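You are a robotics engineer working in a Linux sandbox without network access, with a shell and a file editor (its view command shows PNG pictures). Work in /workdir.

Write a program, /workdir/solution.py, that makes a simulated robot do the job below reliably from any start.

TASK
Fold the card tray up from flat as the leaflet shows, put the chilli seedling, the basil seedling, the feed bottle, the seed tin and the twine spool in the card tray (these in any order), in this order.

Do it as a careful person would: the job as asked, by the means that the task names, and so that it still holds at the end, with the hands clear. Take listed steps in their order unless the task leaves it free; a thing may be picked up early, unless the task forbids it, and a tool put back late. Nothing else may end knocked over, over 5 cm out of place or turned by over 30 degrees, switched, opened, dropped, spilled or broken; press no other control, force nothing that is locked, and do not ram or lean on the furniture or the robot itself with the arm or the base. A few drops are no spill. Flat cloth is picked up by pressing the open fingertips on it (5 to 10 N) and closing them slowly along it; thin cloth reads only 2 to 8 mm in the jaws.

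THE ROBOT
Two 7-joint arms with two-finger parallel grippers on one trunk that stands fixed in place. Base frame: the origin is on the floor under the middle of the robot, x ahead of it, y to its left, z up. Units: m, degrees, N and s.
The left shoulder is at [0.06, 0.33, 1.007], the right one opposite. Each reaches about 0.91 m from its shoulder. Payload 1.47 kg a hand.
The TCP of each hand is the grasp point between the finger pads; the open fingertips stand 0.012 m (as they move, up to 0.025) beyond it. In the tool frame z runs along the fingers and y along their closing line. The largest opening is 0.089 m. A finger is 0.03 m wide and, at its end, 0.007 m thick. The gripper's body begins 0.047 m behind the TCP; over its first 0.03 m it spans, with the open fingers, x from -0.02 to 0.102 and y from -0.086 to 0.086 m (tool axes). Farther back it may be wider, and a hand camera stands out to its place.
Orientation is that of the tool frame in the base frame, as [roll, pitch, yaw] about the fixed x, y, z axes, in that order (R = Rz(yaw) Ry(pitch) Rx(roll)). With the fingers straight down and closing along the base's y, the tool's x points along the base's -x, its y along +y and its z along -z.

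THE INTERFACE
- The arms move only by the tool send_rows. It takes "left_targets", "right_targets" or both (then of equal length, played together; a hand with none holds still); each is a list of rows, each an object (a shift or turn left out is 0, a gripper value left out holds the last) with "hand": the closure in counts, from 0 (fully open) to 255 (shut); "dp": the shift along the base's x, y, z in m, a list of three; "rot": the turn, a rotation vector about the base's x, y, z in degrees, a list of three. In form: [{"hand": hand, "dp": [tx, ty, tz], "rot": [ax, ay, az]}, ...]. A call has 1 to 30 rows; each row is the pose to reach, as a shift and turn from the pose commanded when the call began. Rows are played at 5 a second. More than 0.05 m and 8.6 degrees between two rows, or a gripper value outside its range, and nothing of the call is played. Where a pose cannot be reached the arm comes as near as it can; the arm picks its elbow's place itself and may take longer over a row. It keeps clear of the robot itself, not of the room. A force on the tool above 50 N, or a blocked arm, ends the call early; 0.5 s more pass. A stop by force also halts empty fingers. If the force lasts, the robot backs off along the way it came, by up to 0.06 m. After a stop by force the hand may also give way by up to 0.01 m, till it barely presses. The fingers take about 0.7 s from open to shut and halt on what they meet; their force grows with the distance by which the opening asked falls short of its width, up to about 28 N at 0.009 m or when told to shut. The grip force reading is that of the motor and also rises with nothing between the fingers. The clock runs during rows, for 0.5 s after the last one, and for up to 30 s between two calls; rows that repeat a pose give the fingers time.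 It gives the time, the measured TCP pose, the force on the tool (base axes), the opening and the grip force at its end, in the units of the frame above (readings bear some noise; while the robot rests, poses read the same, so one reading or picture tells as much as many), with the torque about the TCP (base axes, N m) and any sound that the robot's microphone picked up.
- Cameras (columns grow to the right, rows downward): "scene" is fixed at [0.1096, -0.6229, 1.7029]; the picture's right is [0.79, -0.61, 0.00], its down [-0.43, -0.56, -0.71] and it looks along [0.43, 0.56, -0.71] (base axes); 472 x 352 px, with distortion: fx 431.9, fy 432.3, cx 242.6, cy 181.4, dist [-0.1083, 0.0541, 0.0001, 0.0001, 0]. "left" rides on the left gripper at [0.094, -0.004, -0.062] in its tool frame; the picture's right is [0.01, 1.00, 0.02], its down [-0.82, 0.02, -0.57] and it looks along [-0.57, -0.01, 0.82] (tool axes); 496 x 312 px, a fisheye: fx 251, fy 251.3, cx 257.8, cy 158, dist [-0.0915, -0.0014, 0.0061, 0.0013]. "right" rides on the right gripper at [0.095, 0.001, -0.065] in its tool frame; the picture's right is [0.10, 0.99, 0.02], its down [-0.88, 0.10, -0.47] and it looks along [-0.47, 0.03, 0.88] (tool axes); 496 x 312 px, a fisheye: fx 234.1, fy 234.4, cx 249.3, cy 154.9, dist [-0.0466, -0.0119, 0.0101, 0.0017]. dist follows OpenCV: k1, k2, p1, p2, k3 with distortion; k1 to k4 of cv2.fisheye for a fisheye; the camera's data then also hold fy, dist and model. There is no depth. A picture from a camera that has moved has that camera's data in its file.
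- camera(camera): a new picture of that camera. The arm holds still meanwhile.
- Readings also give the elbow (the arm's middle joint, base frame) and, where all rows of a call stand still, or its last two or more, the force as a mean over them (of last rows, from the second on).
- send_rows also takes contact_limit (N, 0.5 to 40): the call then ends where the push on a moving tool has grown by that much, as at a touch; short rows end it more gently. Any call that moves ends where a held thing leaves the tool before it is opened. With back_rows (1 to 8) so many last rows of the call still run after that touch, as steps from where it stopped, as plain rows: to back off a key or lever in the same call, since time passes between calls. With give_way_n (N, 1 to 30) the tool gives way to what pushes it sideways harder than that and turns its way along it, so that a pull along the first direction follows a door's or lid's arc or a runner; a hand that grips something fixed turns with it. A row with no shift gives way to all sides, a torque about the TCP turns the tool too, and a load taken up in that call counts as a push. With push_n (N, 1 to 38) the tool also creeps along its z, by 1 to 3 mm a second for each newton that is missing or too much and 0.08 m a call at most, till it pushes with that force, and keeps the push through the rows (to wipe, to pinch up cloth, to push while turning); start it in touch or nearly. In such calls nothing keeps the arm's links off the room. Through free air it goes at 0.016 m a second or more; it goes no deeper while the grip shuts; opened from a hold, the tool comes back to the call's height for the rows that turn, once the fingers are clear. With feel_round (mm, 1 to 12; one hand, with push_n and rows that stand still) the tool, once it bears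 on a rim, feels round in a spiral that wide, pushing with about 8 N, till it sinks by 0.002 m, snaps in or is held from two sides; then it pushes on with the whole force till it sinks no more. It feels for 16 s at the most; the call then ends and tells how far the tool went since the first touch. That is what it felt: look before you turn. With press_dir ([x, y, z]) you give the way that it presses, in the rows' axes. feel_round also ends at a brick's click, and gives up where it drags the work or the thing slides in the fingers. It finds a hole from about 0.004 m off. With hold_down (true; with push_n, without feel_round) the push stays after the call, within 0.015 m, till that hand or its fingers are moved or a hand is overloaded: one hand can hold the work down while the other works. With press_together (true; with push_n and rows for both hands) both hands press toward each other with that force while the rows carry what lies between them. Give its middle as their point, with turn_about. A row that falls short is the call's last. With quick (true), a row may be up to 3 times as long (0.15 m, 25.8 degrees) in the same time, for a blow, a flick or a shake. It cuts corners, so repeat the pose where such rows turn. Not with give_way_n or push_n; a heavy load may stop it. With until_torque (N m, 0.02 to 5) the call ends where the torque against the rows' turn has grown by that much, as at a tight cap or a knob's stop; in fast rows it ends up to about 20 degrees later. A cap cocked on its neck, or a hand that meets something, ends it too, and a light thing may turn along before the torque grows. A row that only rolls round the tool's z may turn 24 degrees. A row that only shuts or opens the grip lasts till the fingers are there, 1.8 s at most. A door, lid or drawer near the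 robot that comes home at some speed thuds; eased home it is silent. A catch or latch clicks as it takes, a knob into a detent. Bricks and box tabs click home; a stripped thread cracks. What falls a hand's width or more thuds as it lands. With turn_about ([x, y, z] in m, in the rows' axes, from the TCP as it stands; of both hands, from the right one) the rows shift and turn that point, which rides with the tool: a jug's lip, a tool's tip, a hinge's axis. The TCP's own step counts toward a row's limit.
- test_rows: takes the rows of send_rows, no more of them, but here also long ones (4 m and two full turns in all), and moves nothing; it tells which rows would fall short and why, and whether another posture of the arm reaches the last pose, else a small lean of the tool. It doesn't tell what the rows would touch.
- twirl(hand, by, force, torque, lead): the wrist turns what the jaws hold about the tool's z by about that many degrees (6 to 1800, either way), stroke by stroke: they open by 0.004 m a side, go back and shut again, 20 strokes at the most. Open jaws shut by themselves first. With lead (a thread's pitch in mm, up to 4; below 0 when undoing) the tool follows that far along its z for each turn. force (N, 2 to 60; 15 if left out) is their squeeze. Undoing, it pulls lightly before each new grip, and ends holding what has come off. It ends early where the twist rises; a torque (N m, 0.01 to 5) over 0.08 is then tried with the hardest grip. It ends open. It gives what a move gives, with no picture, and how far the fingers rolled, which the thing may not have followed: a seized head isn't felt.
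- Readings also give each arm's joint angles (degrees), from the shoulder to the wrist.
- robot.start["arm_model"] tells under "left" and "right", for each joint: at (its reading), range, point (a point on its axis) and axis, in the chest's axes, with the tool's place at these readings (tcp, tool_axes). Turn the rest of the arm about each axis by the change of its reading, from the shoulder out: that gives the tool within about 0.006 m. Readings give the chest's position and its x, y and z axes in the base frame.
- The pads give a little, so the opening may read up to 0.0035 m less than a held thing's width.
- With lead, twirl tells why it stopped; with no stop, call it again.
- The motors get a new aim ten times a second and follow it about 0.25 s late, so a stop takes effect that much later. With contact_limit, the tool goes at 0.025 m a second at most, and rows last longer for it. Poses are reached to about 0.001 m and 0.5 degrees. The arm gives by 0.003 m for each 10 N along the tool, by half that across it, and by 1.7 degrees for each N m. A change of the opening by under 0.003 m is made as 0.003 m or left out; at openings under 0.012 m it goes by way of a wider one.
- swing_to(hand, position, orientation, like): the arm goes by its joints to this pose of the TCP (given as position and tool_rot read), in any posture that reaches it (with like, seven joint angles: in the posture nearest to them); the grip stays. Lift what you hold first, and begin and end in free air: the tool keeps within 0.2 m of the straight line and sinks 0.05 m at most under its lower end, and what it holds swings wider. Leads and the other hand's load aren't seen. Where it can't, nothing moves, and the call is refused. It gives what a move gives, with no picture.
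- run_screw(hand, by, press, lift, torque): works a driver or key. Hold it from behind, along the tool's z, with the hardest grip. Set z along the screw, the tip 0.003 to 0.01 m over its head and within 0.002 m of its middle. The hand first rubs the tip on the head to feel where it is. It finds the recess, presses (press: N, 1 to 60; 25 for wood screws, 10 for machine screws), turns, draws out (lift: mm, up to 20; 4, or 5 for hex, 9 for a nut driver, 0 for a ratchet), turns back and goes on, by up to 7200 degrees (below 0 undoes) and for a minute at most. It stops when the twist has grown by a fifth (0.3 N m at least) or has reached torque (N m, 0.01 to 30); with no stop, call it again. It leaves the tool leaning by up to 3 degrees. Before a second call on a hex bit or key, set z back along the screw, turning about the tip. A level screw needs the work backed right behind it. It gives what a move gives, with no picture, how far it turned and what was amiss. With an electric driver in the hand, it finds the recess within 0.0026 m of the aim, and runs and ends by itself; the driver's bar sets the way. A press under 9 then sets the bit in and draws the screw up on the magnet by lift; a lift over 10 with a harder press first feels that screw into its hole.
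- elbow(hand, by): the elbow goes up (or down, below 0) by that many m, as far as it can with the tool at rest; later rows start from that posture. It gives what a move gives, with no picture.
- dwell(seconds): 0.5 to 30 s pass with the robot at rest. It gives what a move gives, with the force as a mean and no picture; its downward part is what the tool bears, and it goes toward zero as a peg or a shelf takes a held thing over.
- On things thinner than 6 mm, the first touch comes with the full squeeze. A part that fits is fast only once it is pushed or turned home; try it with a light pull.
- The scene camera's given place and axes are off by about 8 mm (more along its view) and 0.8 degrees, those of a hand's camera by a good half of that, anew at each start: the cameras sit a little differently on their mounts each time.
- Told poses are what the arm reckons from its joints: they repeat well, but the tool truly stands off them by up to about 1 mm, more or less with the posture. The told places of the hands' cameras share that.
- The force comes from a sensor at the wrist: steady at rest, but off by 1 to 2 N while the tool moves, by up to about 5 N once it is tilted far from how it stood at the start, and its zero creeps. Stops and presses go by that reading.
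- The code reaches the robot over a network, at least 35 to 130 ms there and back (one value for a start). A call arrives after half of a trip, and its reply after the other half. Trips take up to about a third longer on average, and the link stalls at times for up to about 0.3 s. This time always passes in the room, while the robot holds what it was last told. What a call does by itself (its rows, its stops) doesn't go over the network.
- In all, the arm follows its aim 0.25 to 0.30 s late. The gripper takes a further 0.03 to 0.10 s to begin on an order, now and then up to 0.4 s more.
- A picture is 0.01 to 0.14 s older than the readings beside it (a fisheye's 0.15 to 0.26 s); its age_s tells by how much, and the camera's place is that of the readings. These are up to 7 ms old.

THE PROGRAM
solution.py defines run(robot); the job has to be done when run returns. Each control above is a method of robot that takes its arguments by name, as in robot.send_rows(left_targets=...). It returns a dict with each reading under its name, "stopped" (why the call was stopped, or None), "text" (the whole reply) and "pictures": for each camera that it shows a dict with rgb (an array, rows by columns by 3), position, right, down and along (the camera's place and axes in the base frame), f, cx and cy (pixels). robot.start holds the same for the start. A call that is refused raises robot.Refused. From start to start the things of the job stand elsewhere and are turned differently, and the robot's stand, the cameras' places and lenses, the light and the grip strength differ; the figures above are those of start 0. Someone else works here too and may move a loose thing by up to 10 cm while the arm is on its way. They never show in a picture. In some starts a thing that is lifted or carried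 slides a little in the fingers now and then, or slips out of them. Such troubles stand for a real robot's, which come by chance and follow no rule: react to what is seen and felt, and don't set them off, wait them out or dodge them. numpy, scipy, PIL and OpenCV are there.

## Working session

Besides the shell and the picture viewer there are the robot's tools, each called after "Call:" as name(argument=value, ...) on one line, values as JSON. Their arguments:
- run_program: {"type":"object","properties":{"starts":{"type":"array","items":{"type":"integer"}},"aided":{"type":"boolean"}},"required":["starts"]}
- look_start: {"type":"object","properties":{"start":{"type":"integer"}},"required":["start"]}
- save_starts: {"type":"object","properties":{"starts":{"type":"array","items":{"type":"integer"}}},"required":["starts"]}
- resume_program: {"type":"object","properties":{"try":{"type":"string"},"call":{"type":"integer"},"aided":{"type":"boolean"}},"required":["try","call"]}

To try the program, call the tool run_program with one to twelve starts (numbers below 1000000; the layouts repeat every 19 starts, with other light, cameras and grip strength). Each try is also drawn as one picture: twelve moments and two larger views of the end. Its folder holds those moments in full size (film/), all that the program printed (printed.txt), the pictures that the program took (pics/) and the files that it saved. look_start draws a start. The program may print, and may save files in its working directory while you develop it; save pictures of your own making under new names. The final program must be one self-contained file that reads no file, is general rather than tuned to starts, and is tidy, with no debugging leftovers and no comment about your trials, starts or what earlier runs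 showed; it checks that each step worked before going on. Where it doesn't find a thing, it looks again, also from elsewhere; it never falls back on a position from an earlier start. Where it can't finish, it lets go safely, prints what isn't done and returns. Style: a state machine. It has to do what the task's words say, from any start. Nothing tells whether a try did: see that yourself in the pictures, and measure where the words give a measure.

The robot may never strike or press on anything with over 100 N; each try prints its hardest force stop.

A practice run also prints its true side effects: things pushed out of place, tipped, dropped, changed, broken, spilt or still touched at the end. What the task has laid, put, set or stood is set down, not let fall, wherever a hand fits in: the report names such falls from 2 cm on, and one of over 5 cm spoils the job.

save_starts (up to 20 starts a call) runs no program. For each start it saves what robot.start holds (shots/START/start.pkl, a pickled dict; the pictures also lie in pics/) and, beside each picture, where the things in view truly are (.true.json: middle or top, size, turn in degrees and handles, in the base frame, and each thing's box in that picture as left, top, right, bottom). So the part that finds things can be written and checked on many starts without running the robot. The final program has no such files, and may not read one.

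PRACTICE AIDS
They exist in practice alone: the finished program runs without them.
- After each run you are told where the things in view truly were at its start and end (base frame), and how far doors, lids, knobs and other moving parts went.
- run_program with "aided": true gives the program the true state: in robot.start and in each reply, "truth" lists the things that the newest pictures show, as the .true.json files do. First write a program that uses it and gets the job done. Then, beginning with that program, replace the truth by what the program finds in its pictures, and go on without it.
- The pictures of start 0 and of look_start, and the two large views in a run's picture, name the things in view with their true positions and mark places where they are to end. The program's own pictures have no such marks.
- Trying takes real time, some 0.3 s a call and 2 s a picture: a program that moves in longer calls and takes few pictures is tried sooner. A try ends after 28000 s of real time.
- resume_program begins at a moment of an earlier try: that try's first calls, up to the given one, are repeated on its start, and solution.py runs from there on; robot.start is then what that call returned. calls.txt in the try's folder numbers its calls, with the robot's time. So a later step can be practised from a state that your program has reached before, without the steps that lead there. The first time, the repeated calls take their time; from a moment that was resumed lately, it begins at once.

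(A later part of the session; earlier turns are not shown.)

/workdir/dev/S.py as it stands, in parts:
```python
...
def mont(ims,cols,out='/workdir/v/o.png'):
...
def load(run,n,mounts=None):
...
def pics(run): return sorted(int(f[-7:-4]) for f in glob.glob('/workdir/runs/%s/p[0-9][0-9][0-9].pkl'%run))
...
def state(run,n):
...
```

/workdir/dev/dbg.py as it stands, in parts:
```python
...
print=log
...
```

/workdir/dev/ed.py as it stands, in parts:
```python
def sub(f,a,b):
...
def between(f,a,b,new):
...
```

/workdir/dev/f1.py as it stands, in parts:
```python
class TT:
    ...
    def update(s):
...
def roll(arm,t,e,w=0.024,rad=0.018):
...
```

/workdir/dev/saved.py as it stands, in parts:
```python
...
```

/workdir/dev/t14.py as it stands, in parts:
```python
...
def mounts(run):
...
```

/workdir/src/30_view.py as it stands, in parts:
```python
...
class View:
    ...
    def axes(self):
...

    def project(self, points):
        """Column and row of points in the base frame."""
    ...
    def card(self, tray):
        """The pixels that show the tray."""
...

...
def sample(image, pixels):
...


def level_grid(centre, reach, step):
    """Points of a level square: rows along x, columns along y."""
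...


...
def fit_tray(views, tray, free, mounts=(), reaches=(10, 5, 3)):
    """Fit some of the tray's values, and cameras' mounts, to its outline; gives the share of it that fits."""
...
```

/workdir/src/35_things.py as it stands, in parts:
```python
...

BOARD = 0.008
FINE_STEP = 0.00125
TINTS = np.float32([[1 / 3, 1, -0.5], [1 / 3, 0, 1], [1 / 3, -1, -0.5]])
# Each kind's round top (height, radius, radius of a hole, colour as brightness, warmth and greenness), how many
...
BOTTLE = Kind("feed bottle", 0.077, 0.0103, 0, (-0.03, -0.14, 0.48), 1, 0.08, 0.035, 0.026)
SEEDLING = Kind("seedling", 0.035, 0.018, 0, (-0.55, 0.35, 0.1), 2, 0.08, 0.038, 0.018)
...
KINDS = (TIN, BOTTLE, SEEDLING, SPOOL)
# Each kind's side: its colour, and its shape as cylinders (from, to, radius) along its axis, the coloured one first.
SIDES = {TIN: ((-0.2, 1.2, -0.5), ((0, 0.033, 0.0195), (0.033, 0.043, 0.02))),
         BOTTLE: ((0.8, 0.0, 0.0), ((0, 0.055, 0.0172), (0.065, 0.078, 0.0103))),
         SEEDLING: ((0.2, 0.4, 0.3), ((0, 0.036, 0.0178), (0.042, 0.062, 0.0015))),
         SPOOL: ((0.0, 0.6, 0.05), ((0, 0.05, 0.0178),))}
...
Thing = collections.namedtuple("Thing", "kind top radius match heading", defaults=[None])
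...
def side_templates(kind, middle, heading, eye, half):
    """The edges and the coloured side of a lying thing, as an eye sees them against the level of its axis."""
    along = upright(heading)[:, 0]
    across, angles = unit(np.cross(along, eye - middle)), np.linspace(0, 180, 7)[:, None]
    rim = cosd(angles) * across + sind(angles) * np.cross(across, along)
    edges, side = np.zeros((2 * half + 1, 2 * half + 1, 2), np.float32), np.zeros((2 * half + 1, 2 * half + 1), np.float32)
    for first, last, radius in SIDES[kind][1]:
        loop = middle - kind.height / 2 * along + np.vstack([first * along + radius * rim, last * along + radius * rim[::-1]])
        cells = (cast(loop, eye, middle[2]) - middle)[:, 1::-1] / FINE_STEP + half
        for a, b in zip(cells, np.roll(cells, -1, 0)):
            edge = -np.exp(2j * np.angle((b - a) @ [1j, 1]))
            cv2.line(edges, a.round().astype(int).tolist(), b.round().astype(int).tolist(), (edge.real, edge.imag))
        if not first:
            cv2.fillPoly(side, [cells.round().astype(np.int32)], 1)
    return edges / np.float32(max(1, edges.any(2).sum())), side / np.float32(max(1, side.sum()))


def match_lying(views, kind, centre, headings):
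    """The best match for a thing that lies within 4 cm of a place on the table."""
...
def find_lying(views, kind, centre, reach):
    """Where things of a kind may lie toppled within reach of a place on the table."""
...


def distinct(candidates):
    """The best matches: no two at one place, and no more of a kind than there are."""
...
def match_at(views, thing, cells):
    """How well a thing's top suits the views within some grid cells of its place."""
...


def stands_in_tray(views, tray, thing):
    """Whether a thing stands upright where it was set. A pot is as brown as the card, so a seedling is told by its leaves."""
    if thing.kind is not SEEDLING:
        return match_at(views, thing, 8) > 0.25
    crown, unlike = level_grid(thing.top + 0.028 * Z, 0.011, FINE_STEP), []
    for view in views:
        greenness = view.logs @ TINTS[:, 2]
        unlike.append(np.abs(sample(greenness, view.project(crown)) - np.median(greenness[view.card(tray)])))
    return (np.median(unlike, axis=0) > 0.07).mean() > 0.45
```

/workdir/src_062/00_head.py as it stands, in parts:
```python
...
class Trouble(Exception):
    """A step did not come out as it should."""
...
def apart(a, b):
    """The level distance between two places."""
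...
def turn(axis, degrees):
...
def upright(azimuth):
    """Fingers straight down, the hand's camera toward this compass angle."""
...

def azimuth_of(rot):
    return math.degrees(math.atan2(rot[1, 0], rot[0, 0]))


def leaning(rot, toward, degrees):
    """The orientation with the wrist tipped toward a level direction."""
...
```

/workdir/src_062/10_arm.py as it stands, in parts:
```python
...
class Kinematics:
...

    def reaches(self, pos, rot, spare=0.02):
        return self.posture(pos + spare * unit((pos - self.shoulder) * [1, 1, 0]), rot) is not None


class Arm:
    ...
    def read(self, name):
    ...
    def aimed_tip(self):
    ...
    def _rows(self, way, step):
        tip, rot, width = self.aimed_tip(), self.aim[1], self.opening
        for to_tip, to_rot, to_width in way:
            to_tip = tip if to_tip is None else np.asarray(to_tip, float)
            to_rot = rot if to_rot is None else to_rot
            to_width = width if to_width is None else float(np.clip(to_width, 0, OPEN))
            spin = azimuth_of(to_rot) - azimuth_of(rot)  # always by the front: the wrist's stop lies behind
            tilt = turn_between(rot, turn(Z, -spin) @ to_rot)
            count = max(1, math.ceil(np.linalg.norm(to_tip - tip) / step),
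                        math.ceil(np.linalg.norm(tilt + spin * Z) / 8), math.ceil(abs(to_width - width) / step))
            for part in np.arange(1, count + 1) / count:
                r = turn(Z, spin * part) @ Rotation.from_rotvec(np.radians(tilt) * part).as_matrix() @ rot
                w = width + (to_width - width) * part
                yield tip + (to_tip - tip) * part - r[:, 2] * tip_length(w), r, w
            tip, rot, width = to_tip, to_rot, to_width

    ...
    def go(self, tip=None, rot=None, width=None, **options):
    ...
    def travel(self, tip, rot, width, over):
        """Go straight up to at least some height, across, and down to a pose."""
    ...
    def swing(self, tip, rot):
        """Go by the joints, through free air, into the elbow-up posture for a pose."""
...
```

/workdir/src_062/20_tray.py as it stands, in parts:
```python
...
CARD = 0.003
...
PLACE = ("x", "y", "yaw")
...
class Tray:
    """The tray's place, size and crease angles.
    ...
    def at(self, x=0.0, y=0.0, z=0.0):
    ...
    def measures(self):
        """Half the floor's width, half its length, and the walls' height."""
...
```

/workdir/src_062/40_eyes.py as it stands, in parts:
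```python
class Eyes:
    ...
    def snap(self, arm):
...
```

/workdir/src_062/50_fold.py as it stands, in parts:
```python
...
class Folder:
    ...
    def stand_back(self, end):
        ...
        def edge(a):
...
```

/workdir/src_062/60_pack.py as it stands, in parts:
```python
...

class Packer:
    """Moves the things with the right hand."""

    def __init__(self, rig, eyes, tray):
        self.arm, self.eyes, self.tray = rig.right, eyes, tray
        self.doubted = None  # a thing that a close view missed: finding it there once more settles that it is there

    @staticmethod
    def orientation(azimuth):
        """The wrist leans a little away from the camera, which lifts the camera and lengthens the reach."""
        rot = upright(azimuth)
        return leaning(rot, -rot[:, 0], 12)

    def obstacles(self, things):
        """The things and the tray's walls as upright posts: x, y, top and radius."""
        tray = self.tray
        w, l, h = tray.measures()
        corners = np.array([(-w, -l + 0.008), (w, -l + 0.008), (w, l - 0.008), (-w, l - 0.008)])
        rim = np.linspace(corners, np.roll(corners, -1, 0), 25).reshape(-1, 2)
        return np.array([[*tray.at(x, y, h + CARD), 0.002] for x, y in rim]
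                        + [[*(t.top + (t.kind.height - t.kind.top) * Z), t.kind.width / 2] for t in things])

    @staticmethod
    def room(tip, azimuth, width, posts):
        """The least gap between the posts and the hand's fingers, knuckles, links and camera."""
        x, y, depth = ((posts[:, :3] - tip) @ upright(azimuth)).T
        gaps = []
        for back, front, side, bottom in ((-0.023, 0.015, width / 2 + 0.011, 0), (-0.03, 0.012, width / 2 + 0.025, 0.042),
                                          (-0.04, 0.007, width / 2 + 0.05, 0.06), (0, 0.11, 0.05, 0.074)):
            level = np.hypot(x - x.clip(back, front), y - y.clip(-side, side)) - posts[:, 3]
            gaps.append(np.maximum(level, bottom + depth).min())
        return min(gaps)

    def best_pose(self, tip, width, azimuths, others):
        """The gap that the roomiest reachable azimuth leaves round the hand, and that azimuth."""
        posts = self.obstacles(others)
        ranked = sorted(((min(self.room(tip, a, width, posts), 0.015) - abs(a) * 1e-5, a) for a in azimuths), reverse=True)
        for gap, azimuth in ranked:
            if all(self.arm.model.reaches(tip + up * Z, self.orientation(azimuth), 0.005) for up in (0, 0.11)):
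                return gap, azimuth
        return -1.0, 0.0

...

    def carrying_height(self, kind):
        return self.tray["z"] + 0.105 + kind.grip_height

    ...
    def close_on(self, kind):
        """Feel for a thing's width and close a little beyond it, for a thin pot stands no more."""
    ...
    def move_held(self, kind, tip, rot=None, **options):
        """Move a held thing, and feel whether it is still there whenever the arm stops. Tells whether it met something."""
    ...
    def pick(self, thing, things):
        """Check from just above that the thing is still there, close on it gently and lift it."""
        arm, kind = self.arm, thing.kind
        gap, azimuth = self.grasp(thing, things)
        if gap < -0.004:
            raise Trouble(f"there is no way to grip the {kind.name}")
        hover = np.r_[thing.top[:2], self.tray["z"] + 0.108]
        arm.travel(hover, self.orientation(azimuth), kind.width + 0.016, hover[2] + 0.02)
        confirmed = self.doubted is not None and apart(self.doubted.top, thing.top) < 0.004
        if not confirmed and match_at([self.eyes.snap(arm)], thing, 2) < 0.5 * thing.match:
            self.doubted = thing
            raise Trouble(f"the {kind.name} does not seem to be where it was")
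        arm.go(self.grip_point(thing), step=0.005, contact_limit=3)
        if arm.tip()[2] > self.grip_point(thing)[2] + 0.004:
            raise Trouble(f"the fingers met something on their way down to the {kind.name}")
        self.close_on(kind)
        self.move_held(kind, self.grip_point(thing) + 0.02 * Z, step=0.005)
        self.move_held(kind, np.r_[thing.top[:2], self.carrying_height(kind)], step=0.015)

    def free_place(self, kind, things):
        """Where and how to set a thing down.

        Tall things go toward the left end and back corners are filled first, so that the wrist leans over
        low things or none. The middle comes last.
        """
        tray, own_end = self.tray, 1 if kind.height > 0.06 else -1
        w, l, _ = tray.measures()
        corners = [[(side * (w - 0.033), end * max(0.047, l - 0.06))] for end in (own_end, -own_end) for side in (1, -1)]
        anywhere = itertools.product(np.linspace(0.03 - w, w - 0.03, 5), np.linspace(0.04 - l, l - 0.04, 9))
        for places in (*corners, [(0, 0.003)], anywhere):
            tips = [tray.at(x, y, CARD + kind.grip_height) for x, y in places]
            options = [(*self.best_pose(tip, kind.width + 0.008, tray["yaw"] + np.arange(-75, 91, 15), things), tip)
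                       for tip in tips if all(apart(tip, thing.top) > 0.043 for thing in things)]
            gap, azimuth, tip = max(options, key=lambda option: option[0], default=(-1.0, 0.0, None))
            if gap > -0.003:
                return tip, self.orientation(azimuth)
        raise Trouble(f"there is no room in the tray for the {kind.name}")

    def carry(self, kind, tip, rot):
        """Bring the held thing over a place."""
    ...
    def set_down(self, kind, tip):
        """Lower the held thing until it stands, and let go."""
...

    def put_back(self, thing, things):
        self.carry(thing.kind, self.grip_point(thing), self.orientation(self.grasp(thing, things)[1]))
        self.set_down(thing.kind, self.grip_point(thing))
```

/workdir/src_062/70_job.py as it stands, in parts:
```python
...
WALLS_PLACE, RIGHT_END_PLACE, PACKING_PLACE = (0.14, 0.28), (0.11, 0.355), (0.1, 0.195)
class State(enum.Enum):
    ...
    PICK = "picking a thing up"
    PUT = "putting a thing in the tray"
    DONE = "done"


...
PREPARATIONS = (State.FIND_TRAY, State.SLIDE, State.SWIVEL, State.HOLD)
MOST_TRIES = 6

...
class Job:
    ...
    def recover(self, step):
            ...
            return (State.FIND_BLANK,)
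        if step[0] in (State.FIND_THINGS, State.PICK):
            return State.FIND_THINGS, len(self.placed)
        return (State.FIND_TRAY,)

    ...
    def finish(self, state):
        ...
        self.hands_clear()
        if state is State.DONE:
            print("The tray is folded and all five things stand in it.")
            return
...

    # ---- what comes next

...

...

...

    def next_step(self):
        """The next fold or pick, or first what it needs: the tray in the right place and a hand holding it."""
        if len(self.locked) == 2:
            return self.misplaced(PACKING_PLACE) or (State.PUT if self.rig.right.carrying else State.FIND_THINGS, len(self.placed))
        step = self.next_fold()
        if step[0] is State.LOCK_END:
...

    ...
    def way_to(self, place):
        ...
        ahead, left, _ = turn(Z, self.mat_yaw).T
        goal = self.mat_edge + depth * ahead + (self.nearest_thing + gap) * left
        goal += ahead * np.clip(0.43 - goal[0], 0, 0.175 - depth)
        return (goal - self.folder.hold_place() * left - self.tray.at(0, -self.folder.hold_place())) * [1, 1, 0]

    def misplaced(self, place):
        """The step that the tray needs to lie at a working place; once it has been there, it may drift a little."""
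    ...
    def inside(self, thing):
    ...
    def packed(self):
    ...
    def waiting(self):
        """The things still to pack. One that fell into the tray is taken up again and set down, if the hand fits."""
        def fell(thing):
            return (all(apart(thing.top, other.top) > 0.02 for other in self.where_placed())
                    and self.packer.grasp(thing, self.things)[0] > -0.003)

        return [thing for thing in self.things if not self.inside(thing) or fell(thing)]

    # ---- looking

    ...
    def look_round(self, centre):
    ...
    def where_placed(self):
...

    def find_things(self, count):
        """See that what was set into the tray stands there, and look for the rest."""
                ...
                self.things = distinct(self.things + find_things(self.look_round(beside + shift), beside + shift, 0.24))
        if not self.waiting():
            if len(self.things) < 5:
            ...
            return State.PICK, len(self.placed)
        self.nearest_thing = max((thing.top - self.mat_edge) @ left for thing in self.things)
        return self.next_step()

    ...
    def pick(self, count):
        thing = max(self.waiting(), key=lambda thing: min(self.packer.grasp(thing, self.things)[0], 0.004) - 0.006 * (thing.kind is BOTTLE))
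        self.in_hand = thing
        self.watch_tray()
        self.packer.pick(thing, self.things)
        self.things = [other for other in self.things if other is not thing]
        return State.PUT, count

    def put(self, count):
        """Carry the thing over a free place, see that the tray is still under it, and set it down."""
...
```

```bash
cd /workdir/dev && python3 - <<'EOF'
from ed import *
sub('src/10_arm.py','''            spin = azimuth_of(to_rot) - azimuth_of(rot)  # always by the front: the wrist's stop lies behind
''','''            spin = self.model.azimuth(to_tip, to_rot) - self.model.azimuth(tip, rot)
''')
sub('src/10_arm.py','''    def reaches(self, pos, rot, spare=0.02):''','''    def azimuth(self, pos, rot, most=180):
        """The compass angle of the hand's camera, counted from the way the arm reaches out: the wrist's stop lies opposite."""
        out = compass(pos - self.shoulder)
        return out + np.clip((compass(rot[:, 0]) - out + 180) % 360 - 180, -most, most)

    def reaches(self, pos, rot, spare=0.02):''')
sub('src/00_head.py','''def azimuth_of(rot):
    return math.degrees(math.atan2(rot[1, 0], rot[0, 0]))''','''def compass(direction):
    return math.degrees(math.atan2(direction[1], direction[0]))''')
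sub('src/35_things.py','''TIN: ((-0.2, 1.2, -0.5),''','''TIN: ((-0.05, 1.0, -0.4),''')
sub('src/35_things.py','''SEEDLING: ((0.2, 0.4, 0.3),''','''SEEDLING: ((0.3, 0.24, 0.18),''')
sub('src/35_things.py','''        if not first:
            cv2.fillPoly(side, [cells.round().astype(np.int32)], 1)
    return edges / np.float32(max(1, edges.any(2).sum())), side / np.float32(max(1, side.sum()))''','''        cv2.fillPoly(side, [cells.round().astype(np.int32)], -1 if first else 1)
    return edges / np.float32(max(1, edges.any(2).sum())), side / np.float32(max(1, (side > 0).sum()))''')
EOF
cd /workdir; grep -n azimuth_of src/* dev/*.py | head; cat dev/S.py; python3 dev/t32.py 066
```

```text
dev/t13.py:13:        out.append('%s %s az%.0f gap%.0f'%(k.name[-4:],np.round(t.local(tip)[:2]*1e3),azimuth_of(rot)-5,1e3*p.room(tip,azimuth_of(rot),k.width+0.008,p.obstacles(th))))
import sys,glob; sys.path[:0]=['/workdir','/workdir/dev']
for f in sorted(glob.glob('/workdir/src/[0-8]*.py')): exec(compile(open(f).read(),f,'exec'))
import tr,pickle,time
np.set_printoptions(precision=4,suppress=True,linewidth=200)
def mkview(pic,reply,hand,mount=None):
    v=View(pic,np.zeros(6) if mount is None else mount)
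    for h in HANDS:
        pos=np.array(reply[h+'_position']); rot=Rotation.from_euler('xyz',reply[h+'_tool_rot'],degrees=True).as_matrix()
        for b in hand_boxes(reply[h+'_width'])[:4 if h==hand else None]: v.hide(pos+b@rot.T)
    return v
def overlay(v,t,k=1):
    im=cv2.resize((v.rgb*(0.6+0.4*v.clear[...,None])).astype('u1'),None,fx=k,fy=k,interpolation=cv2.INTER_CUBIC)
    for c in t.faces(v.eye()):
        p=np.concatenate(np.linspace(c,np.roll(c,-1,0),6,endpoint=False,axis=1))
        cv2.polylines(im,[np.round(((v.project(p)+.5)*k-.5)*16).astype('i4')],True,(0,0,255),1,cv2.LINE_AA,4)
    return im
def mont(ims,cols,out='/workdir/v/o.png'):
    ims=list(ims)
    while len(ims)%cols: ims.append(ims[0]*0)
    cv2.imwrite(out,np.vstack([np.hstack(ims[i:i+cols]) for i in range(0,len(ims),cols)])[...,::-1])
def load(run,n,mounts=None):
    d=pickle.load(open('/workdir/runs/%s/p%03d.pkl'%(run,n),'rb'))
    v=mkview(d['pic'],d['reply'],d['cam'],None if mounts is None else mounts[d['cam']]); v.T={t['name']:t for t in d['truth'] or []}; v.cam=d['cam']; v.n=n; v.reply=d['reply']
    return v
def pics(run): return sorted(int(f[-7:-4]) for f in glob.glob('/workdir/runs/%s/p[0-9][0-9][0-9].pkl'%run))
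def truetray(T,h):
    c=T['card tray']; t=Tray(c['foot_top_z'][0]); t.values.update(x=c['centre'][0],y=c['centre'][1],yaw=c['yaw']+90,length=c['size'][0],width=c['size'][1],height=h); return t
def state(run,n):
    vals,M=pickle.load(open('/workdir/runs/%s/s%03d.pkl'%(run,n),'rb')); t=Tray(0); t.values.update(vals); return load(run,n,M),t
066_start12 basil  90 far 0.30 other 0.24 14s close 0.51 flip 0.33 e1 [0.2  0.26 0.24] [0.15 0.03 0.02]
066_start2 basil  90 far 0.00 other 0.22 8s close 0.58 flip 0.41 e3 [0.44 0.15 0.14] [0.08 0.03 0.03]
066_start3 basil  90 far 0.00 other 0.30 13s close 0.64 flip 0.44 e1 [0.31 0.29 0.12] [0.11 0.03 0.02]
066_start12 chilli 90 far 0.00 other 0.26 12s close 0.45 flip 0.36 e0 [0.24 0.27 0.25] [0.09 0.04 0.02]
066_start2 chilli 90 far 0.61 other 0.25 8s close 0.62 flip 0.42 e3 [0.44 0.15 0.14] [0.23 0.04 0.03]
066_start12 feed b 90 far 0.54 other 0.00 11s close 0.54 flip 0.47 e0 [ 0.77 -0.    0.04] [0.19 0.04 0.08]
066_start2 feed b 90 far 0.25 other 0.25 11s close 0.60 flip 0.47 e3 [ 0.87 -0.04 -0.03] [0.17 0.01 0.02]
066_start12 seed t 89 far 0.49 other 0.00 2s close 0.53 flip 0.42 e1 [-0.04  0.93 -0.37] [0.22 0.25 0.1 ]
066_start2 seed t 0 far 0.00 other 0.00 1s close 0.00 flip 0.00 e0 [ 0.5  -0.09 -0.03] [0.16 0.04 0.01]
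```

```bash
cd /workdir/dev && python3 - <<'EOF'
from ed import *
F='src/35_things.py'
between(F,'def stands_in_tray(','return (np.median(unlike, axis=0) > 0.07).mean() > 0.45','@@') if 0 else None
s=open('/workdir/'+F).read()
i=s.index('def stands_in_tray(')
s=s[:i]+'''def leafiness(views, tray, grid):
    """Round each point of a level grid over the tray, the share that is not coloured like the card."""
    unlike = []
    for view in views:
        greenness = view.logs @ TINTS[:, 2]
        unlike.append(np.abs(sample(greenness, view.project(grid)) - np.median(greenness[view.card(tray)])))
    return cv2.blur(np.float32(np.median(unlike, axis=0) > 0.07), (19, 19))


def stands_in_tray(views, tray, thing):
    """Whether a thing stands upright where it was set. A pot is as brown as the card, so a seedling is told by its leaves."""
    if thing.kind is not SEEDLING:
        return match_at(views, thing, 8) > 0.25
    return leafiness(views, tray, level_grid(thing.top + CROWN * Z, 9 * FINE_STEP, FINE_STEP))[9, 9] > 0.45


'''
s=s.replace('BOARD = 0.008\n','BOARD = 0.008\nCROWN = 0.028  # how far a seedling\'s leaves are above its pot\n')
open('/workdir/'+F,'w').write(s)
EOF
cat ed.py; cat > t33.py <<'EOF'
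from t14 import *
ims=[]
for d in sorted(glob.glob('/workdir/runs/062_*')):
    run=d.split('/')[-1]; M=mounts(run); P=pics(run)
    J=[f for f in sorted(glob.glob(d+'/j*.pkl')) if pickle.load(open(f,'rb'))['step']==('find_things',(4,))]
    if not J: continue
    S_=pickle.load(open(J[0],'rb')); n0=int(J[0][-7:-4]); t=Tray(0); t.values.update(S_['tray'])
    vs=[load(run,n,M) for n in [n for n in P if n>n0][:3]]; fit_tray(vs,t,PLACE,reaches=(10,6))
    g=level_grid(t.at(z=CARD+SEEDLING.top+CROWN),0.12,FINE_STEP); L=leafiness(vs,t,g)
    loc=(g-t.at())@t.axes().T; ins=(np.abs(loc[...,:2])<np.array(t.measures()[:2])-0.02).all(2)
    im=np.dstack([L*255]*3)*np.where(ins,1,0.5)[...,None]; im=im.astype('u1').copy(); far=ins.copy(); own=[]
    for k,p,r in S_['placed']:
        c=(t.at(*p)-g[0,0])/FINE_STEP; cv2.circle(im,(int(c[1]),int(c[0])),14,(0,255,0) if k==2 else (255,0,0)); dd=np.linalg.norm((g-t.at(*p))[...,:2],axis=2); far&=dd>0.035
        if k==2: own.append('%.2f/%.0f'%((L*(dd<0.03)).max(),1e3*dd.flat[(L*(dd<0.03)).argmax()]))
    print(run,own,'else %.2f'%(L*far).max()); ims.append(im)
mont(ims,6)
EOF
cd /workdir; python3 dev/t33.py
```

```text
def sub(f,a,b):
    f='/workdir/'+f; s=open(f).read(); assert s.count(a)==1,(f,a,s.count(a)); open(f,'w').write(s.replace(a,b))
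def between(f,a,b,new):
    f='/workdir/'+f; s=open(f).read(); i=s.index(a); j=s.index(b,i+1) if b else len(s); open(f,'w').write(s[:i]+new+s[j:])
062_start532017 ['0.87/6', '0.94/3'] else 0.17
062_start551006 ['0.87/7', '0.94/2'] else 0.08
062_start570012 ['0.93/1', '0.94/2'] else 0.09
062_start589013 ['0.95/1', '0.91/6'] else 0.13
062_start608014 ['0.99/4', '0.90/8'] else 0.05
062_start627015 ['0.89/2', '0.88/1'] else 0.04
062_start646016 ['0.95/3', '0.93/3'] else 0.01
062_start665018 ['0.89/1', '0.94/1'] else 0.02
062_start684003 ['0.92/3', '0.99/7'] else 0.08
062_start703008 ['0.89/2', '0.96/1'] else 0.08
062_start722009 ['0.94/4', '0.89/3'] else 0.08
062_start741002 ['0.95/3', '0.94/2'] else 0.07
```

View /workdir/v/o.png

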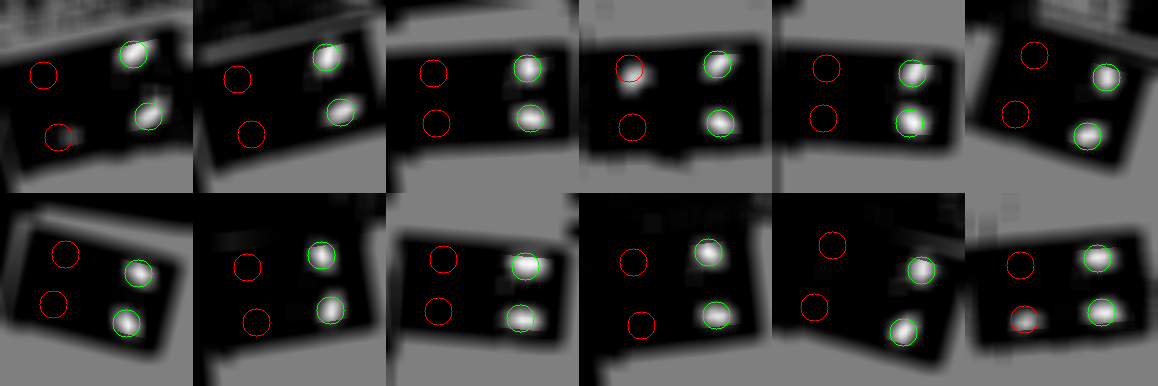

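```bash
cd /workdir/dev && python3 - <<'EOF'
from ed import *
F='src/35_things.py'
sub(F,'def stands_in_tray(','''def find_crowns(views, tray):
    """Where leaves stand at a seedling's height over the tray's floor."""
    grid = level_grid(tray.at(z=CARD + SEEDLING.top + CROWN), 0.12, FINE_STEP)
    within = (np.abs((grid - tray.at()) @ tray.axes()[:2].T) + 0.02 < tray.measures()[:2]).all(2)
    leafy = leafiness(views, tray, grid) * within
    return [Thing(SEEDLING, crown - CROWN * Z, SEEDLING.radius, 0.0)
            for crown in grid[(leafy == ndimage.maximum_filter(leafy, 31)) & (leafy > 0.65)]]


def stands_in_tray(''')
F='src/60_pack.py'
between(F,'    @staticmethod\n    def orientation','    @staticmethod\n    def room','''    @staticmethod
    def orientation(azimuth, lean=12):
        """The wrist leans away from the camera, which lifts the camera and lengthens the reach."""
        rot = upright(azimuth)
        return leaning(rot, -rot[:, 0], lean)

    @staticmethod
    def posts(things):
        """The things as upright posts: x, y, top and radius."""
        for kind, top, _, _, heading in things:
            if heading is None:
                yield [*(top + (kind.height - kind.top) * Z), kind.width / 2]
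            else:
                for along in np.linspace(-1, 1, 3) * (kind.height / 2 - kind.width / 3):
                    yield [*(top + along * upright(heading)[:, 0] + kind.width / 2 * Z), kind.width / 2]

    def obstacles(self, things):
        """The things and the tray's walls as posts."""
        tray = self.tray
        w, l, h = tray.measures()
        corners = np.array([(-w, -l + 0.008), (w, -l + 0.008), (w, l - 0.008), (-w, l - 0.008)])
        rim = np.linspace(corners, np.roll(corners, -1, 0), 25).reshape(-1, 2)
        return np.array([[*tray.at(x, y, h + CARD), 0.002] for x, y in rim] + list(self.posts(things)))

''')
between(F,'    def best_pose','    def carrying_height','''    def best_pose(self, tip, width, azimuths, others, lean=12):
        """The gap that the roomiest reachable azimuth leaves round the hand, and the hand's orientation there."""
        posts = self.obstacles(others)
        ranked = sorted(((min(self.room(tip, a, width, posts), 0.015) - abs(a) * 1e-5, a) for a in azimuths), reverse=True)
        for gap, azimuth in ranked:
            if all(self.arm.model.reaches(tip + up * Z, self.orientation(azimuth, lean), 0.005) for up in (0, 0.11)):
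                return gap, self.orientation(azimuth, lean)
        return -1.0, None

    def grip_point(self, thing):
        kind, table = thing.kind, self.tray["z"]
        if thing.heading is not None:
            return thing.top + (kind.grip_height + SIDE_GRIP - kind.height / 2) * upright(thing.heading)[:, 0] - 0.009 * Z
        return np.r_[thing.top[:2], np.clip(thing.top[2] - kind.top, table, table + BOARD) + kind.grip_height]

    def grasp(self, thing, things):
        """A lying thing is taken straight from above, with the camera toward its top."""
        tip, others = self.grip_point(thing), [other for other in things if apart(other.top, thing.top) > 0.015]
        if thing.heading is None:
            return self.best_pose(tip, thing.kind.width + 0.016, range(-90, 91, 10), others)
        return self.best_pose(tip, thing.kind.width + 0.016, [self.arm.model.azimuth(tip, upright(thing.heading), 165)], others, 0)

''')
sub(F,'''class Packer:''','''SIDE_GRIP = 0.007  # how far above its grip height a thing is held when the fingers lie across it


class Packer:''')
between(F,'        gap, azimuth = self.grasp(thing, things)','        arm.go(self.grip_point(thing), step=0.005','''        tip, (gap, rot) = self.grip_point(thing), self.grasp(thing, things)
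        if gap < -0.004:
            raise Trouble(f"there is no way to grip the {kind.name}")
        hover = np.r_[tip[:2], self.tray["z"] + 0.108]
        arm.travel(hover, rot, kind.width + 0.016, hover[2] + 0.02)
        confirmed = thing.heading is not None or self.doubted is not None and apart(self.doubted.top, thing.top) < 0.004
        if not confirmed and match_at([self.eyes.snap(arm)], thing, 2) < 0.5 * thing.match:
            self.doubted = thing
            raise Trouble(f"the {kind.name} does not seem to be where it was")
''')
between(F,'        arm.go(self.grip_point(thing), step=0.005','    def free_place','''        arm.go(tip, step=0.005, contact_limit=3)
        if arm.tip()[2] > tip[2] + 0.004:
            raise Trouble(f"the fingers met something on their way down to the {kind.name}")
        self.close_on(kind)
        self.move_held(kind, tip + 0.02 * Z, step=0.005)
        self.move_held(kind, np.r_[tip[:2], self.carrying_height(kind)], step=0.015)

''')
sub(F,'''if all(apart(tip, thing.top) > 0.043 for thing in things)]
            gap, azimuth, tip = max(options, key=lambda option: option[0], default=(-1.0, 0.0, None))
            if gap > -0.003:
                return tip, self.orientation(azimuth)''','''if all(apart(tip, post) > 0.043 for post in self.posts(things))]
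            gap, rot, tip = max(options, key=lambda option: option[0], default=(-1.0, None, None))
            if gap > -0.003:
                return tip, rot''')
between(F,'    def put_back',None,'''    def put_back(self, thing, things):
        self.carry(thing.kind, self.grip_point(thing), self.grasp(thing, things)[1])
        self.set_down(thing.kind, self.grip_point(thing))

    def stand_up(self, kind, spot, azimuths):
        """Bring the hand as near level as the table allows, and set a thing that was lying on its foot."""
        arm, tip, high = self.arm, spot + (kind.grip_height + SIDE_GRIP) * Z, spot + 0.2 * Z
        for azimuth in azimuths:
            rot = self.orientation(azimuth, 75)
            if all(arm.model.reaches(point, rot, 0) for point in (tip, high)):
                self.move_held(kind, np.r_[arm.aimed_tip()[:2], high[2]], step=0.02)
                self.move_held(kind, high, self.orientation(azimuth), step=0.02)
                arm.swing(high, rot)
                try:
                    self.set_down(kind, tip)
                finally:
                    arm.go(high)
                    arm.swing(high, upright(azimuth))
                return
        raise Trouble(f"the arm cannot stand the {kind.name} up")


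''')
F='src/70_job.py'
sub(F,'''    PUT = "putting''','''    STAND_UP = "standing a toppled thing up"
    PUT = "putting''')
sub(F,'MOST_TRIES = 6','MOST_TRIES = 8')
sub(F,'''            return self.misplaced(PACKING_PLACE) or (State.PUT if self.rig.right.carrying else State.FIND_THINGS, len(self.placed))
''','''            return self.misplaced(PACKING_PLACE) or self.next_move()
''')
sub(F,'''    def next_step(self):''','''    def next_move(self):
        """What packing needs next, by what is in the hand."""
        if not self.rig.right.carrying:
            return State.FIND_THINGS, len(self.placed)
        return State.PUT if self.in_hand.heading is None else State.STAND_UP, len(self.placed)

    def next_step(self):''')
sub(F,'''        if step[0] in (State.FIND_THINGS, State.PICK):
            return State.FIND_THINGS, len(self.placed)
''','''        if step[0] in (State.FIND_THINGS, State.PICK, State.STAND_UP):
            return self.next_move()
''')
sub(F,'''        return State.PUT, count

''','''        return self.next_move()

    def stand_up(self, count):
        """Stand the thing on the bare table to the right of the others. From there it is picked up as they are."""
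        spots = [self.by_mat(depth, -0.43) for depth in (0.1, 0.05, 0.16)]
        spot = max(spots, key=lambda spot: min([0.08] + [apart(spot, thing.top) for thing in self.things]))
        self.packer.stand_up(self.in_hand.kind, spot, self.mat_yaw + np.array([70, 85, 55, 40]))
        return State.FIND_THINGS, count

''')
between(F,'    def find_things(self, count):','        if not self.waiting():','''    def by_mat(self, depth, left):
        """A place on the table, behind and to the left of the middle of the mat's front edge."""
        return self.mat_edge + turn(Z, self.mat_yaw) @ [depth, left, 0]

    def find_toppled(self, surveys):
        """Look closely wherever a missing thing seems to lie on its side."""
        def lacks(kind):
            return sum(thing.kind is kind for thing in self.things) < kind.count

        for kind in filter(lacks, KINDS):
            hints = [hint for views, centre in surveys for hint in find_lying(views, kind, centre, 0.16)]
            known = [thing.top for thing in self.things]
            for hint in sorted(hints, key=lambda hint: -hint.match):
                if lacks(kind) and len(known) < 9 and all(apart(hint.top, place) > 0.028 for place in known):
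                    known.append(hint.top)
                    place = np.r_[hint.top[:2], self.tray["z"]]
                    thing = match_lying(self.look_round(place), kind, place, range(0, 360, 5))
                    if thing.match > 0.35:
                        self.things = distinct(self.things + [thing._replace(match=0.25)])

    def find_things(self, count):
        """See that what was set into the tray stands there, and look for the rest."""
        self.folder.stand_back(1)
        packing, surveys = self.visits[State.PICK, 0], []
        if packing:
            views = self.look_round(self.tray.at())
            if fit_tray(views, self.tray, PLACE, reaches=(10, 6)) < 0.7 and self.visits[State.FIND_THINGS, count] % 2:
                return (State.FIND_TRAY,)
            surveys.append((views, self.tray.at()))
            self.things = distinct([thing for thing in self.where_placed() if stands_in_tray(views, self.tray, thing)]
                                   + find_things(views, self.tray.at(), 0.16))
        else:
            self.things = []
        for place in ((0.18, -0.28), (0.18, -0.16), (0.18, -0.4), (0.3, -0.28)):
            if len(self.things) < 5:
                surveys.append((self.look_round(self.by_mat(*place)), self.by_mat(*place)))
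                self.things = distinct(self.things + find_things(*surveys[-1], 0.24))
        if packing and len(self.things) < 5:
            self.find_toppled(surveys)
            self.things = distinct(self.things + find_crowns(surveys[0][0], self.tray))
''')
sub(F,'''max((thing.top - self.mat_edge) @ left for''','''max((thing.top - self.mat_edge) @ turn(Z, self.mat_yaw)[:, 1] for''')
sub(F,'''        goal = self.mat_edge + depth * ahead + (self.nearest_thing + gap) * left
''','''        goal = self.by_mat(depth, self.nearest_thing + gap)
''')
sub(F,'''            return (all(apart(thing.top, other.top) > 0.02 for''','''            return (thing.match > 0 and all(apart(thing.top, other.top) > 0.02 for''')
EOF
cd /workdir; dev/sv 062_start684003 651; dev/mk dev/saved.py dev/j.py
```

```text
('find_things', (4,))
```

```bash
cd /workdir/dev && python3 - <<'EOF'
from ed import *
F='src/70_job.py'
between(F,'        def fell(thing):','    # ---- looking','''        def fell(thing):
            return thing.heading is not None or all(apart(thing.top, other.top) > 0.02 for other in self.where_placed())

        return [thing for thing in self.things if not self.inside(thing)
                or fell(thing) and thing.match > 0 and self.packer.grasp(thing, self.things)[0] > -0.003]

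''')
sub(F,'''        thing = max(self.waiting(), key=lambda thing: min(self.packer.grasp(thing, self.things)[0], 0.004) - 0.006 * (thing.kind is BOTTLE))
        self.in_hand = thing
''','''        """Take a thing that has room round it: first one that fell into the tray, and the bottle last."""
        def rank(thing):
            return self.inside(thing), min(self.packer.grasp(thing, self.things)[0], 0.004) - 0.006 * (thing.kind is BOTTLE)

        self.in_hand = thing = max(self.waiting(), key=rank)
''')
between(F,'''        if state is State.DONE:
            print("The tray''','    # ---- what comes next','''        if state is not State.DONE:
            print(f"Gave up while {state.value}.")
        print("The tray is folded." if len(self.locked) == 2 else "Not done: the tray is not fully folded.")
        for kind in KINDS:
            standing = sum(thing.kind is kind and thing.heading is None for thing in self.packed())
            print("Not done: " * (standing < kind.count) + f"{kind.name}: {standing} of {kind.count} seen standing in the tray.")

''')
EOF
cd /workdir; dev/mk dev/saved.py dev/j.py
```

```text
(no output)
```

Call:
resume_program(try="062_start684003", call=651, aided=true)

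```text
start 684003: the program ran to its end; ended at 2314 s after 468 calls; force stops 0; side effects: none; picture: runs/067_start684003/film.png
truly, at the start (base frame, m): card tray middle [0.437, 0.192, 0.748], turned -134.0 degrees; chilli seedling middle [0.375, -0.056, 0.795], turned -22.0 degrees; card tray inside top [0.44, 0.189, 0.749], turned -134.0 degrees; basil seedling middle [0.385, -0.135, 0.795], turned -145.0 degrees; feed bottle middle [0.53, -0.12, 0.793], turned -110.0 degrees; seed tin middle [0.439, -0.091, 0.776], turned -68.0 degrees; twine spool middle [0.454, -0.157, 0.78], turned 176.0 degrees; card tray left front ear middle [0.467, 0.354, 0.748], turned to 0.0 degrees (shut 90.0, open 0.0); card tray left outer wall middle [0.533, 0.291, 0.748], turned to 0.0 degrees (shut 90.0, open 0.0); card tray front wall middle [0.371, 0.256, 0.748], turned to 0.0 degrees (shut 90.0, open 0.0); card tray left wall top middle [0.554, 0.312, 0.748], turned to 0.0 degrees (shut 90.0, open 0.0); card tray left inner wall middle [0.574, 0.333, 0.748], turned to 0.0 degrees (shut 90.0, open 0.0); parts board middle [0.431, -0.117, 0.75], turned -108.0 degrees; card tray left back ear middle [0.598, 0.227, 0.748], turned to 0.0 degrees (shut 90.0, open 0.0); card tray back wall middle [0.503, 0.128, 0.748], turned to 0.0 degrees (shut 90.0, open 0.0); card tray right front ear middle [0.276, 0.156, 0.748], turned to 0.0 degrees (shut 90.0, open 0.0)
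truly, at the end (base frame, m): card tray middle [0.435, 0.138, 0.748], turned -95.0 degrees; chilli seedling middle [0.406, 0.191, 0.79], turned -27.0 degrees; card tray inside top [0.439, 0.138, 0.749], turned -95.0 degrees; basil seedling middle [0.473, 0.186, 0.79], turned 169.0 degrees; feed bottle middle [0.254, -0.27, 0.764], turned -144.0 degrees; seed tin middle [0.397, 0.09, 0.771], turned -54.0 degrees; twine spool middle [0.464, 0.084, 0.775], turned 170.0 degrees; parts board middle [0.431, -0.117, 0.75], turned -108.0 degrees; card tray left wall top middle [0.444, 0.246, 0.801], turned to 89.6 degrees (shut 90.0, open 0.0); card tray right wall top middle [0.426, 0.03, 0.801], turned to 88.9 degrees (shut 90.0, open 0.0); card tray left outer wall middle [0.445, 0.25, 0.775], turned to 89.5 degrees (shut 90.0, open 0.0); card tray left inner wall middle [0.444, 0.243, 0.775], turned to 89.6 degrees (shut 90.0, open 0.0); card tray right outer wall middle [0.426, 0.027, 0.775], turned to 89.5 degrees (shut 90.0, open 0.0); seed cloth middle [0.634, -0.351, 0.771], its own corners [[0.535, -0.33, 0.76], [0.609, -0.359, 0.747], [0.727, -0.37, 0.747], [0.627, -0.311, 0.785]], 14% lying open; card tray right inner wall middle [0.426, 0.034, 0.775], turned to 90.3 degrees (shut 90.0, open 0.0); card tray front wall middle [0.369, 0.144, 0.775], turned to 89.4 degrees (shut 90.0, open 0.0)
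truly, parts that move: card tray left front ear turns from 90 (shut) to 0 (open) degrees: 0 at the start, -74.9 to 172 on the way, 89.6 at the end; card tray left outer wall turns from 90 (shut) to 0 (open) degrees: 0 at the start, 0 to 90 on the way, 89.5 at the end; card tray front wall turns from 90 (shut) to 0 (open) degrees: 0 at the start, 0 to 159.7 on the way, 89.4 at the end; card tray left wall top turns from 90 (shut) to 0 (open) degrees: 0 at the start, -0.1 to 98.5 on the way, 89.6 at the end; card tray left inner wall turns from 90 (shut) to 0 (open) degrees: 0 at the start, -5.1 to 109.5 on the way, 89.6 at the end; card tray left back ear turns from 90 (shut) to 0 (open) degrees: 0 at the start, -72.8 to 172 on the way, 89.6 at the end; card tray back wall turns from 90 (shut) to 0 (open) degrees: 0 at the start, 0 to 159 on the way, 89.4 at the end; card tray right front ear turns from 90 (shut) to 0 (open) degrees: 0 at the start, -74.9 to 170.8 on the way, 89.6 at the end
```

```bash
cd /workdir; cut -c1-220 runs/067_start684003/log.txt | head -30; cat > dev/t34.py <<'EOF'
from t14 import *
run=sys.argv[1]; M=mounts(run); ims=[]
for n in pics(run):
    if int(sys.argv[2])<=n<=int(sys.argv[3]):
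        v=load(run,n,M); t=v.T.get(sys.argv[4]); print(n,v.reply['clock'],t and (t['centre'],t.get('tilt'))); ims.append(cv2.resize(v.rgb.astype('u1'),None,fx=.7,fy=.7,interpolation=cv2.INTER_AREA))
mont(ims[:16],4)
EOF
python3 dev/t34.py 067_start684003 651 700 'feed bottle'
```

```text
[651] 1388s find_things(4,) ool1.00 ing1.00 tin1.00 ing1.00 tle0.25
[706] 1426s pick(4,) feed bottle w0.0343 5.0N
[731] 1457s stand_up(4,) e-0.3,0.1,-0.1 fw=90 bw=90 row=90 low=90 rwt=88 lwt=88 riw=92 liw=92 rfe=95(90) lfe=95(90) rbe=95(90) lbe=95(90) s0.99
[745] 1495s find_things(4,) ool1.00 ing1.00 tin1.00 ing1.00 tle0.43/e3
[766] 1534s pick(4,) feed bottle w0.0343 4.5N
  [791] right ['heard: thud', 'stopped in row 11 (right hand): the held thing left the tool; the commanded pose is now the measured one']
[790] 1542s put(4,) 
While putting a thing in the tray: the feed bottle is not in the jaws
[798] 1557s find_tray() e-0.6,-0.7,-0.1 s0.78
[802] 1591s find_things(4,) ool1.00 ing1.00 tin1.00 ing1.00 tle0.75
  [836] right ['stopped in row 1 (right hand): the held thing left the tool; the commanded pose is now the measured one']
  [843] right ['stopped in row 6 (right hand): the held thing left the tool; the commanded pose is now the measured one']
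[821] 1633s pick(4,) feed bottle w0.0429 0.1N
While picking a thing up: the feed bottle is not in the jaws
[849] 1782s find_things(4,) ool1.00 ing1.00 tin1.00 ing1.00 tle0.25
[904] 1818s pick(4,) feed bottle w0.0341 4.7N
  [932] right ['heard: thud', 'stopped (right hand): the held thing left the tool; the commanded pose is now the measured one']
[927] 1846s stand_up(4,) e-0.7,-0.0,-0.3 s0.87
While standing a toppled thing up: the feed bottle is not in the jaws
[942] 2000s find_things(4,) ool1.00 ing1.00 tin1.00 ing1.00 tle0.25
[1000] 2003s pick(4,) feed bottle w0.0889 0.0N
While picking a thing up: there is no way to grip the feed bottle
[1003] 2152s find_things(4,) ool1.00 ing1.00 tin1.00 ing1.00 tle0.25
[1058] 2154s pick(4,) feed bottle w0.0889 0.1N
While picking a thing up: there is no way to grip the feed bottle
[1061] 2304s find_things(4,) ool1.00 ing1.00 tin1.00 ing1.00 tle0.25
[1116] 2306s pick(4,) feed bottle w0.0889 0.2N
While picking a thing up: there is no way to grip the feed bottle
Gave up while finding the things.
The tray is folded.
654 1249.7 ([0.355, -0.225, 0.764], 90)
658 1255.4 ([0.355, -0.225, 0.764], 90)
661 1259.8 ([0.355, -0.225, 0.764], 90)
664 1270.6 ([0.355, -0.225, 0.764], 90)
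667 1275.0 ([0.355, -0.225, 0.764], 90)
670 1279.5 ([0.355, -0.225, 0.764], 90)
673 1291.8 ([0.355, -0.225, 0.764], 90)
676 1296.2 ([0.355, -0.225, 0.764], 90)
679 1300.8 ([0.355, -0.225, 0.764], 90)
682 1313.1 ([0.355, -0.225, 0.764], 90)
685 1317.5 ([0.355, -0.225, 0.764], 90)
688 1321.9 ([0.355, -0.225, 0.764], 90)
691 1334.3 ([0.355, -0.225, 0.764], 90)
694 1338.7 ([0.355, -0.225, 0.764], 90)
697 1343.1 ([0.355, -0.225, 0.764], 90)
700 1379.7 ([0.355, -0.225, 0.764], 90)
```

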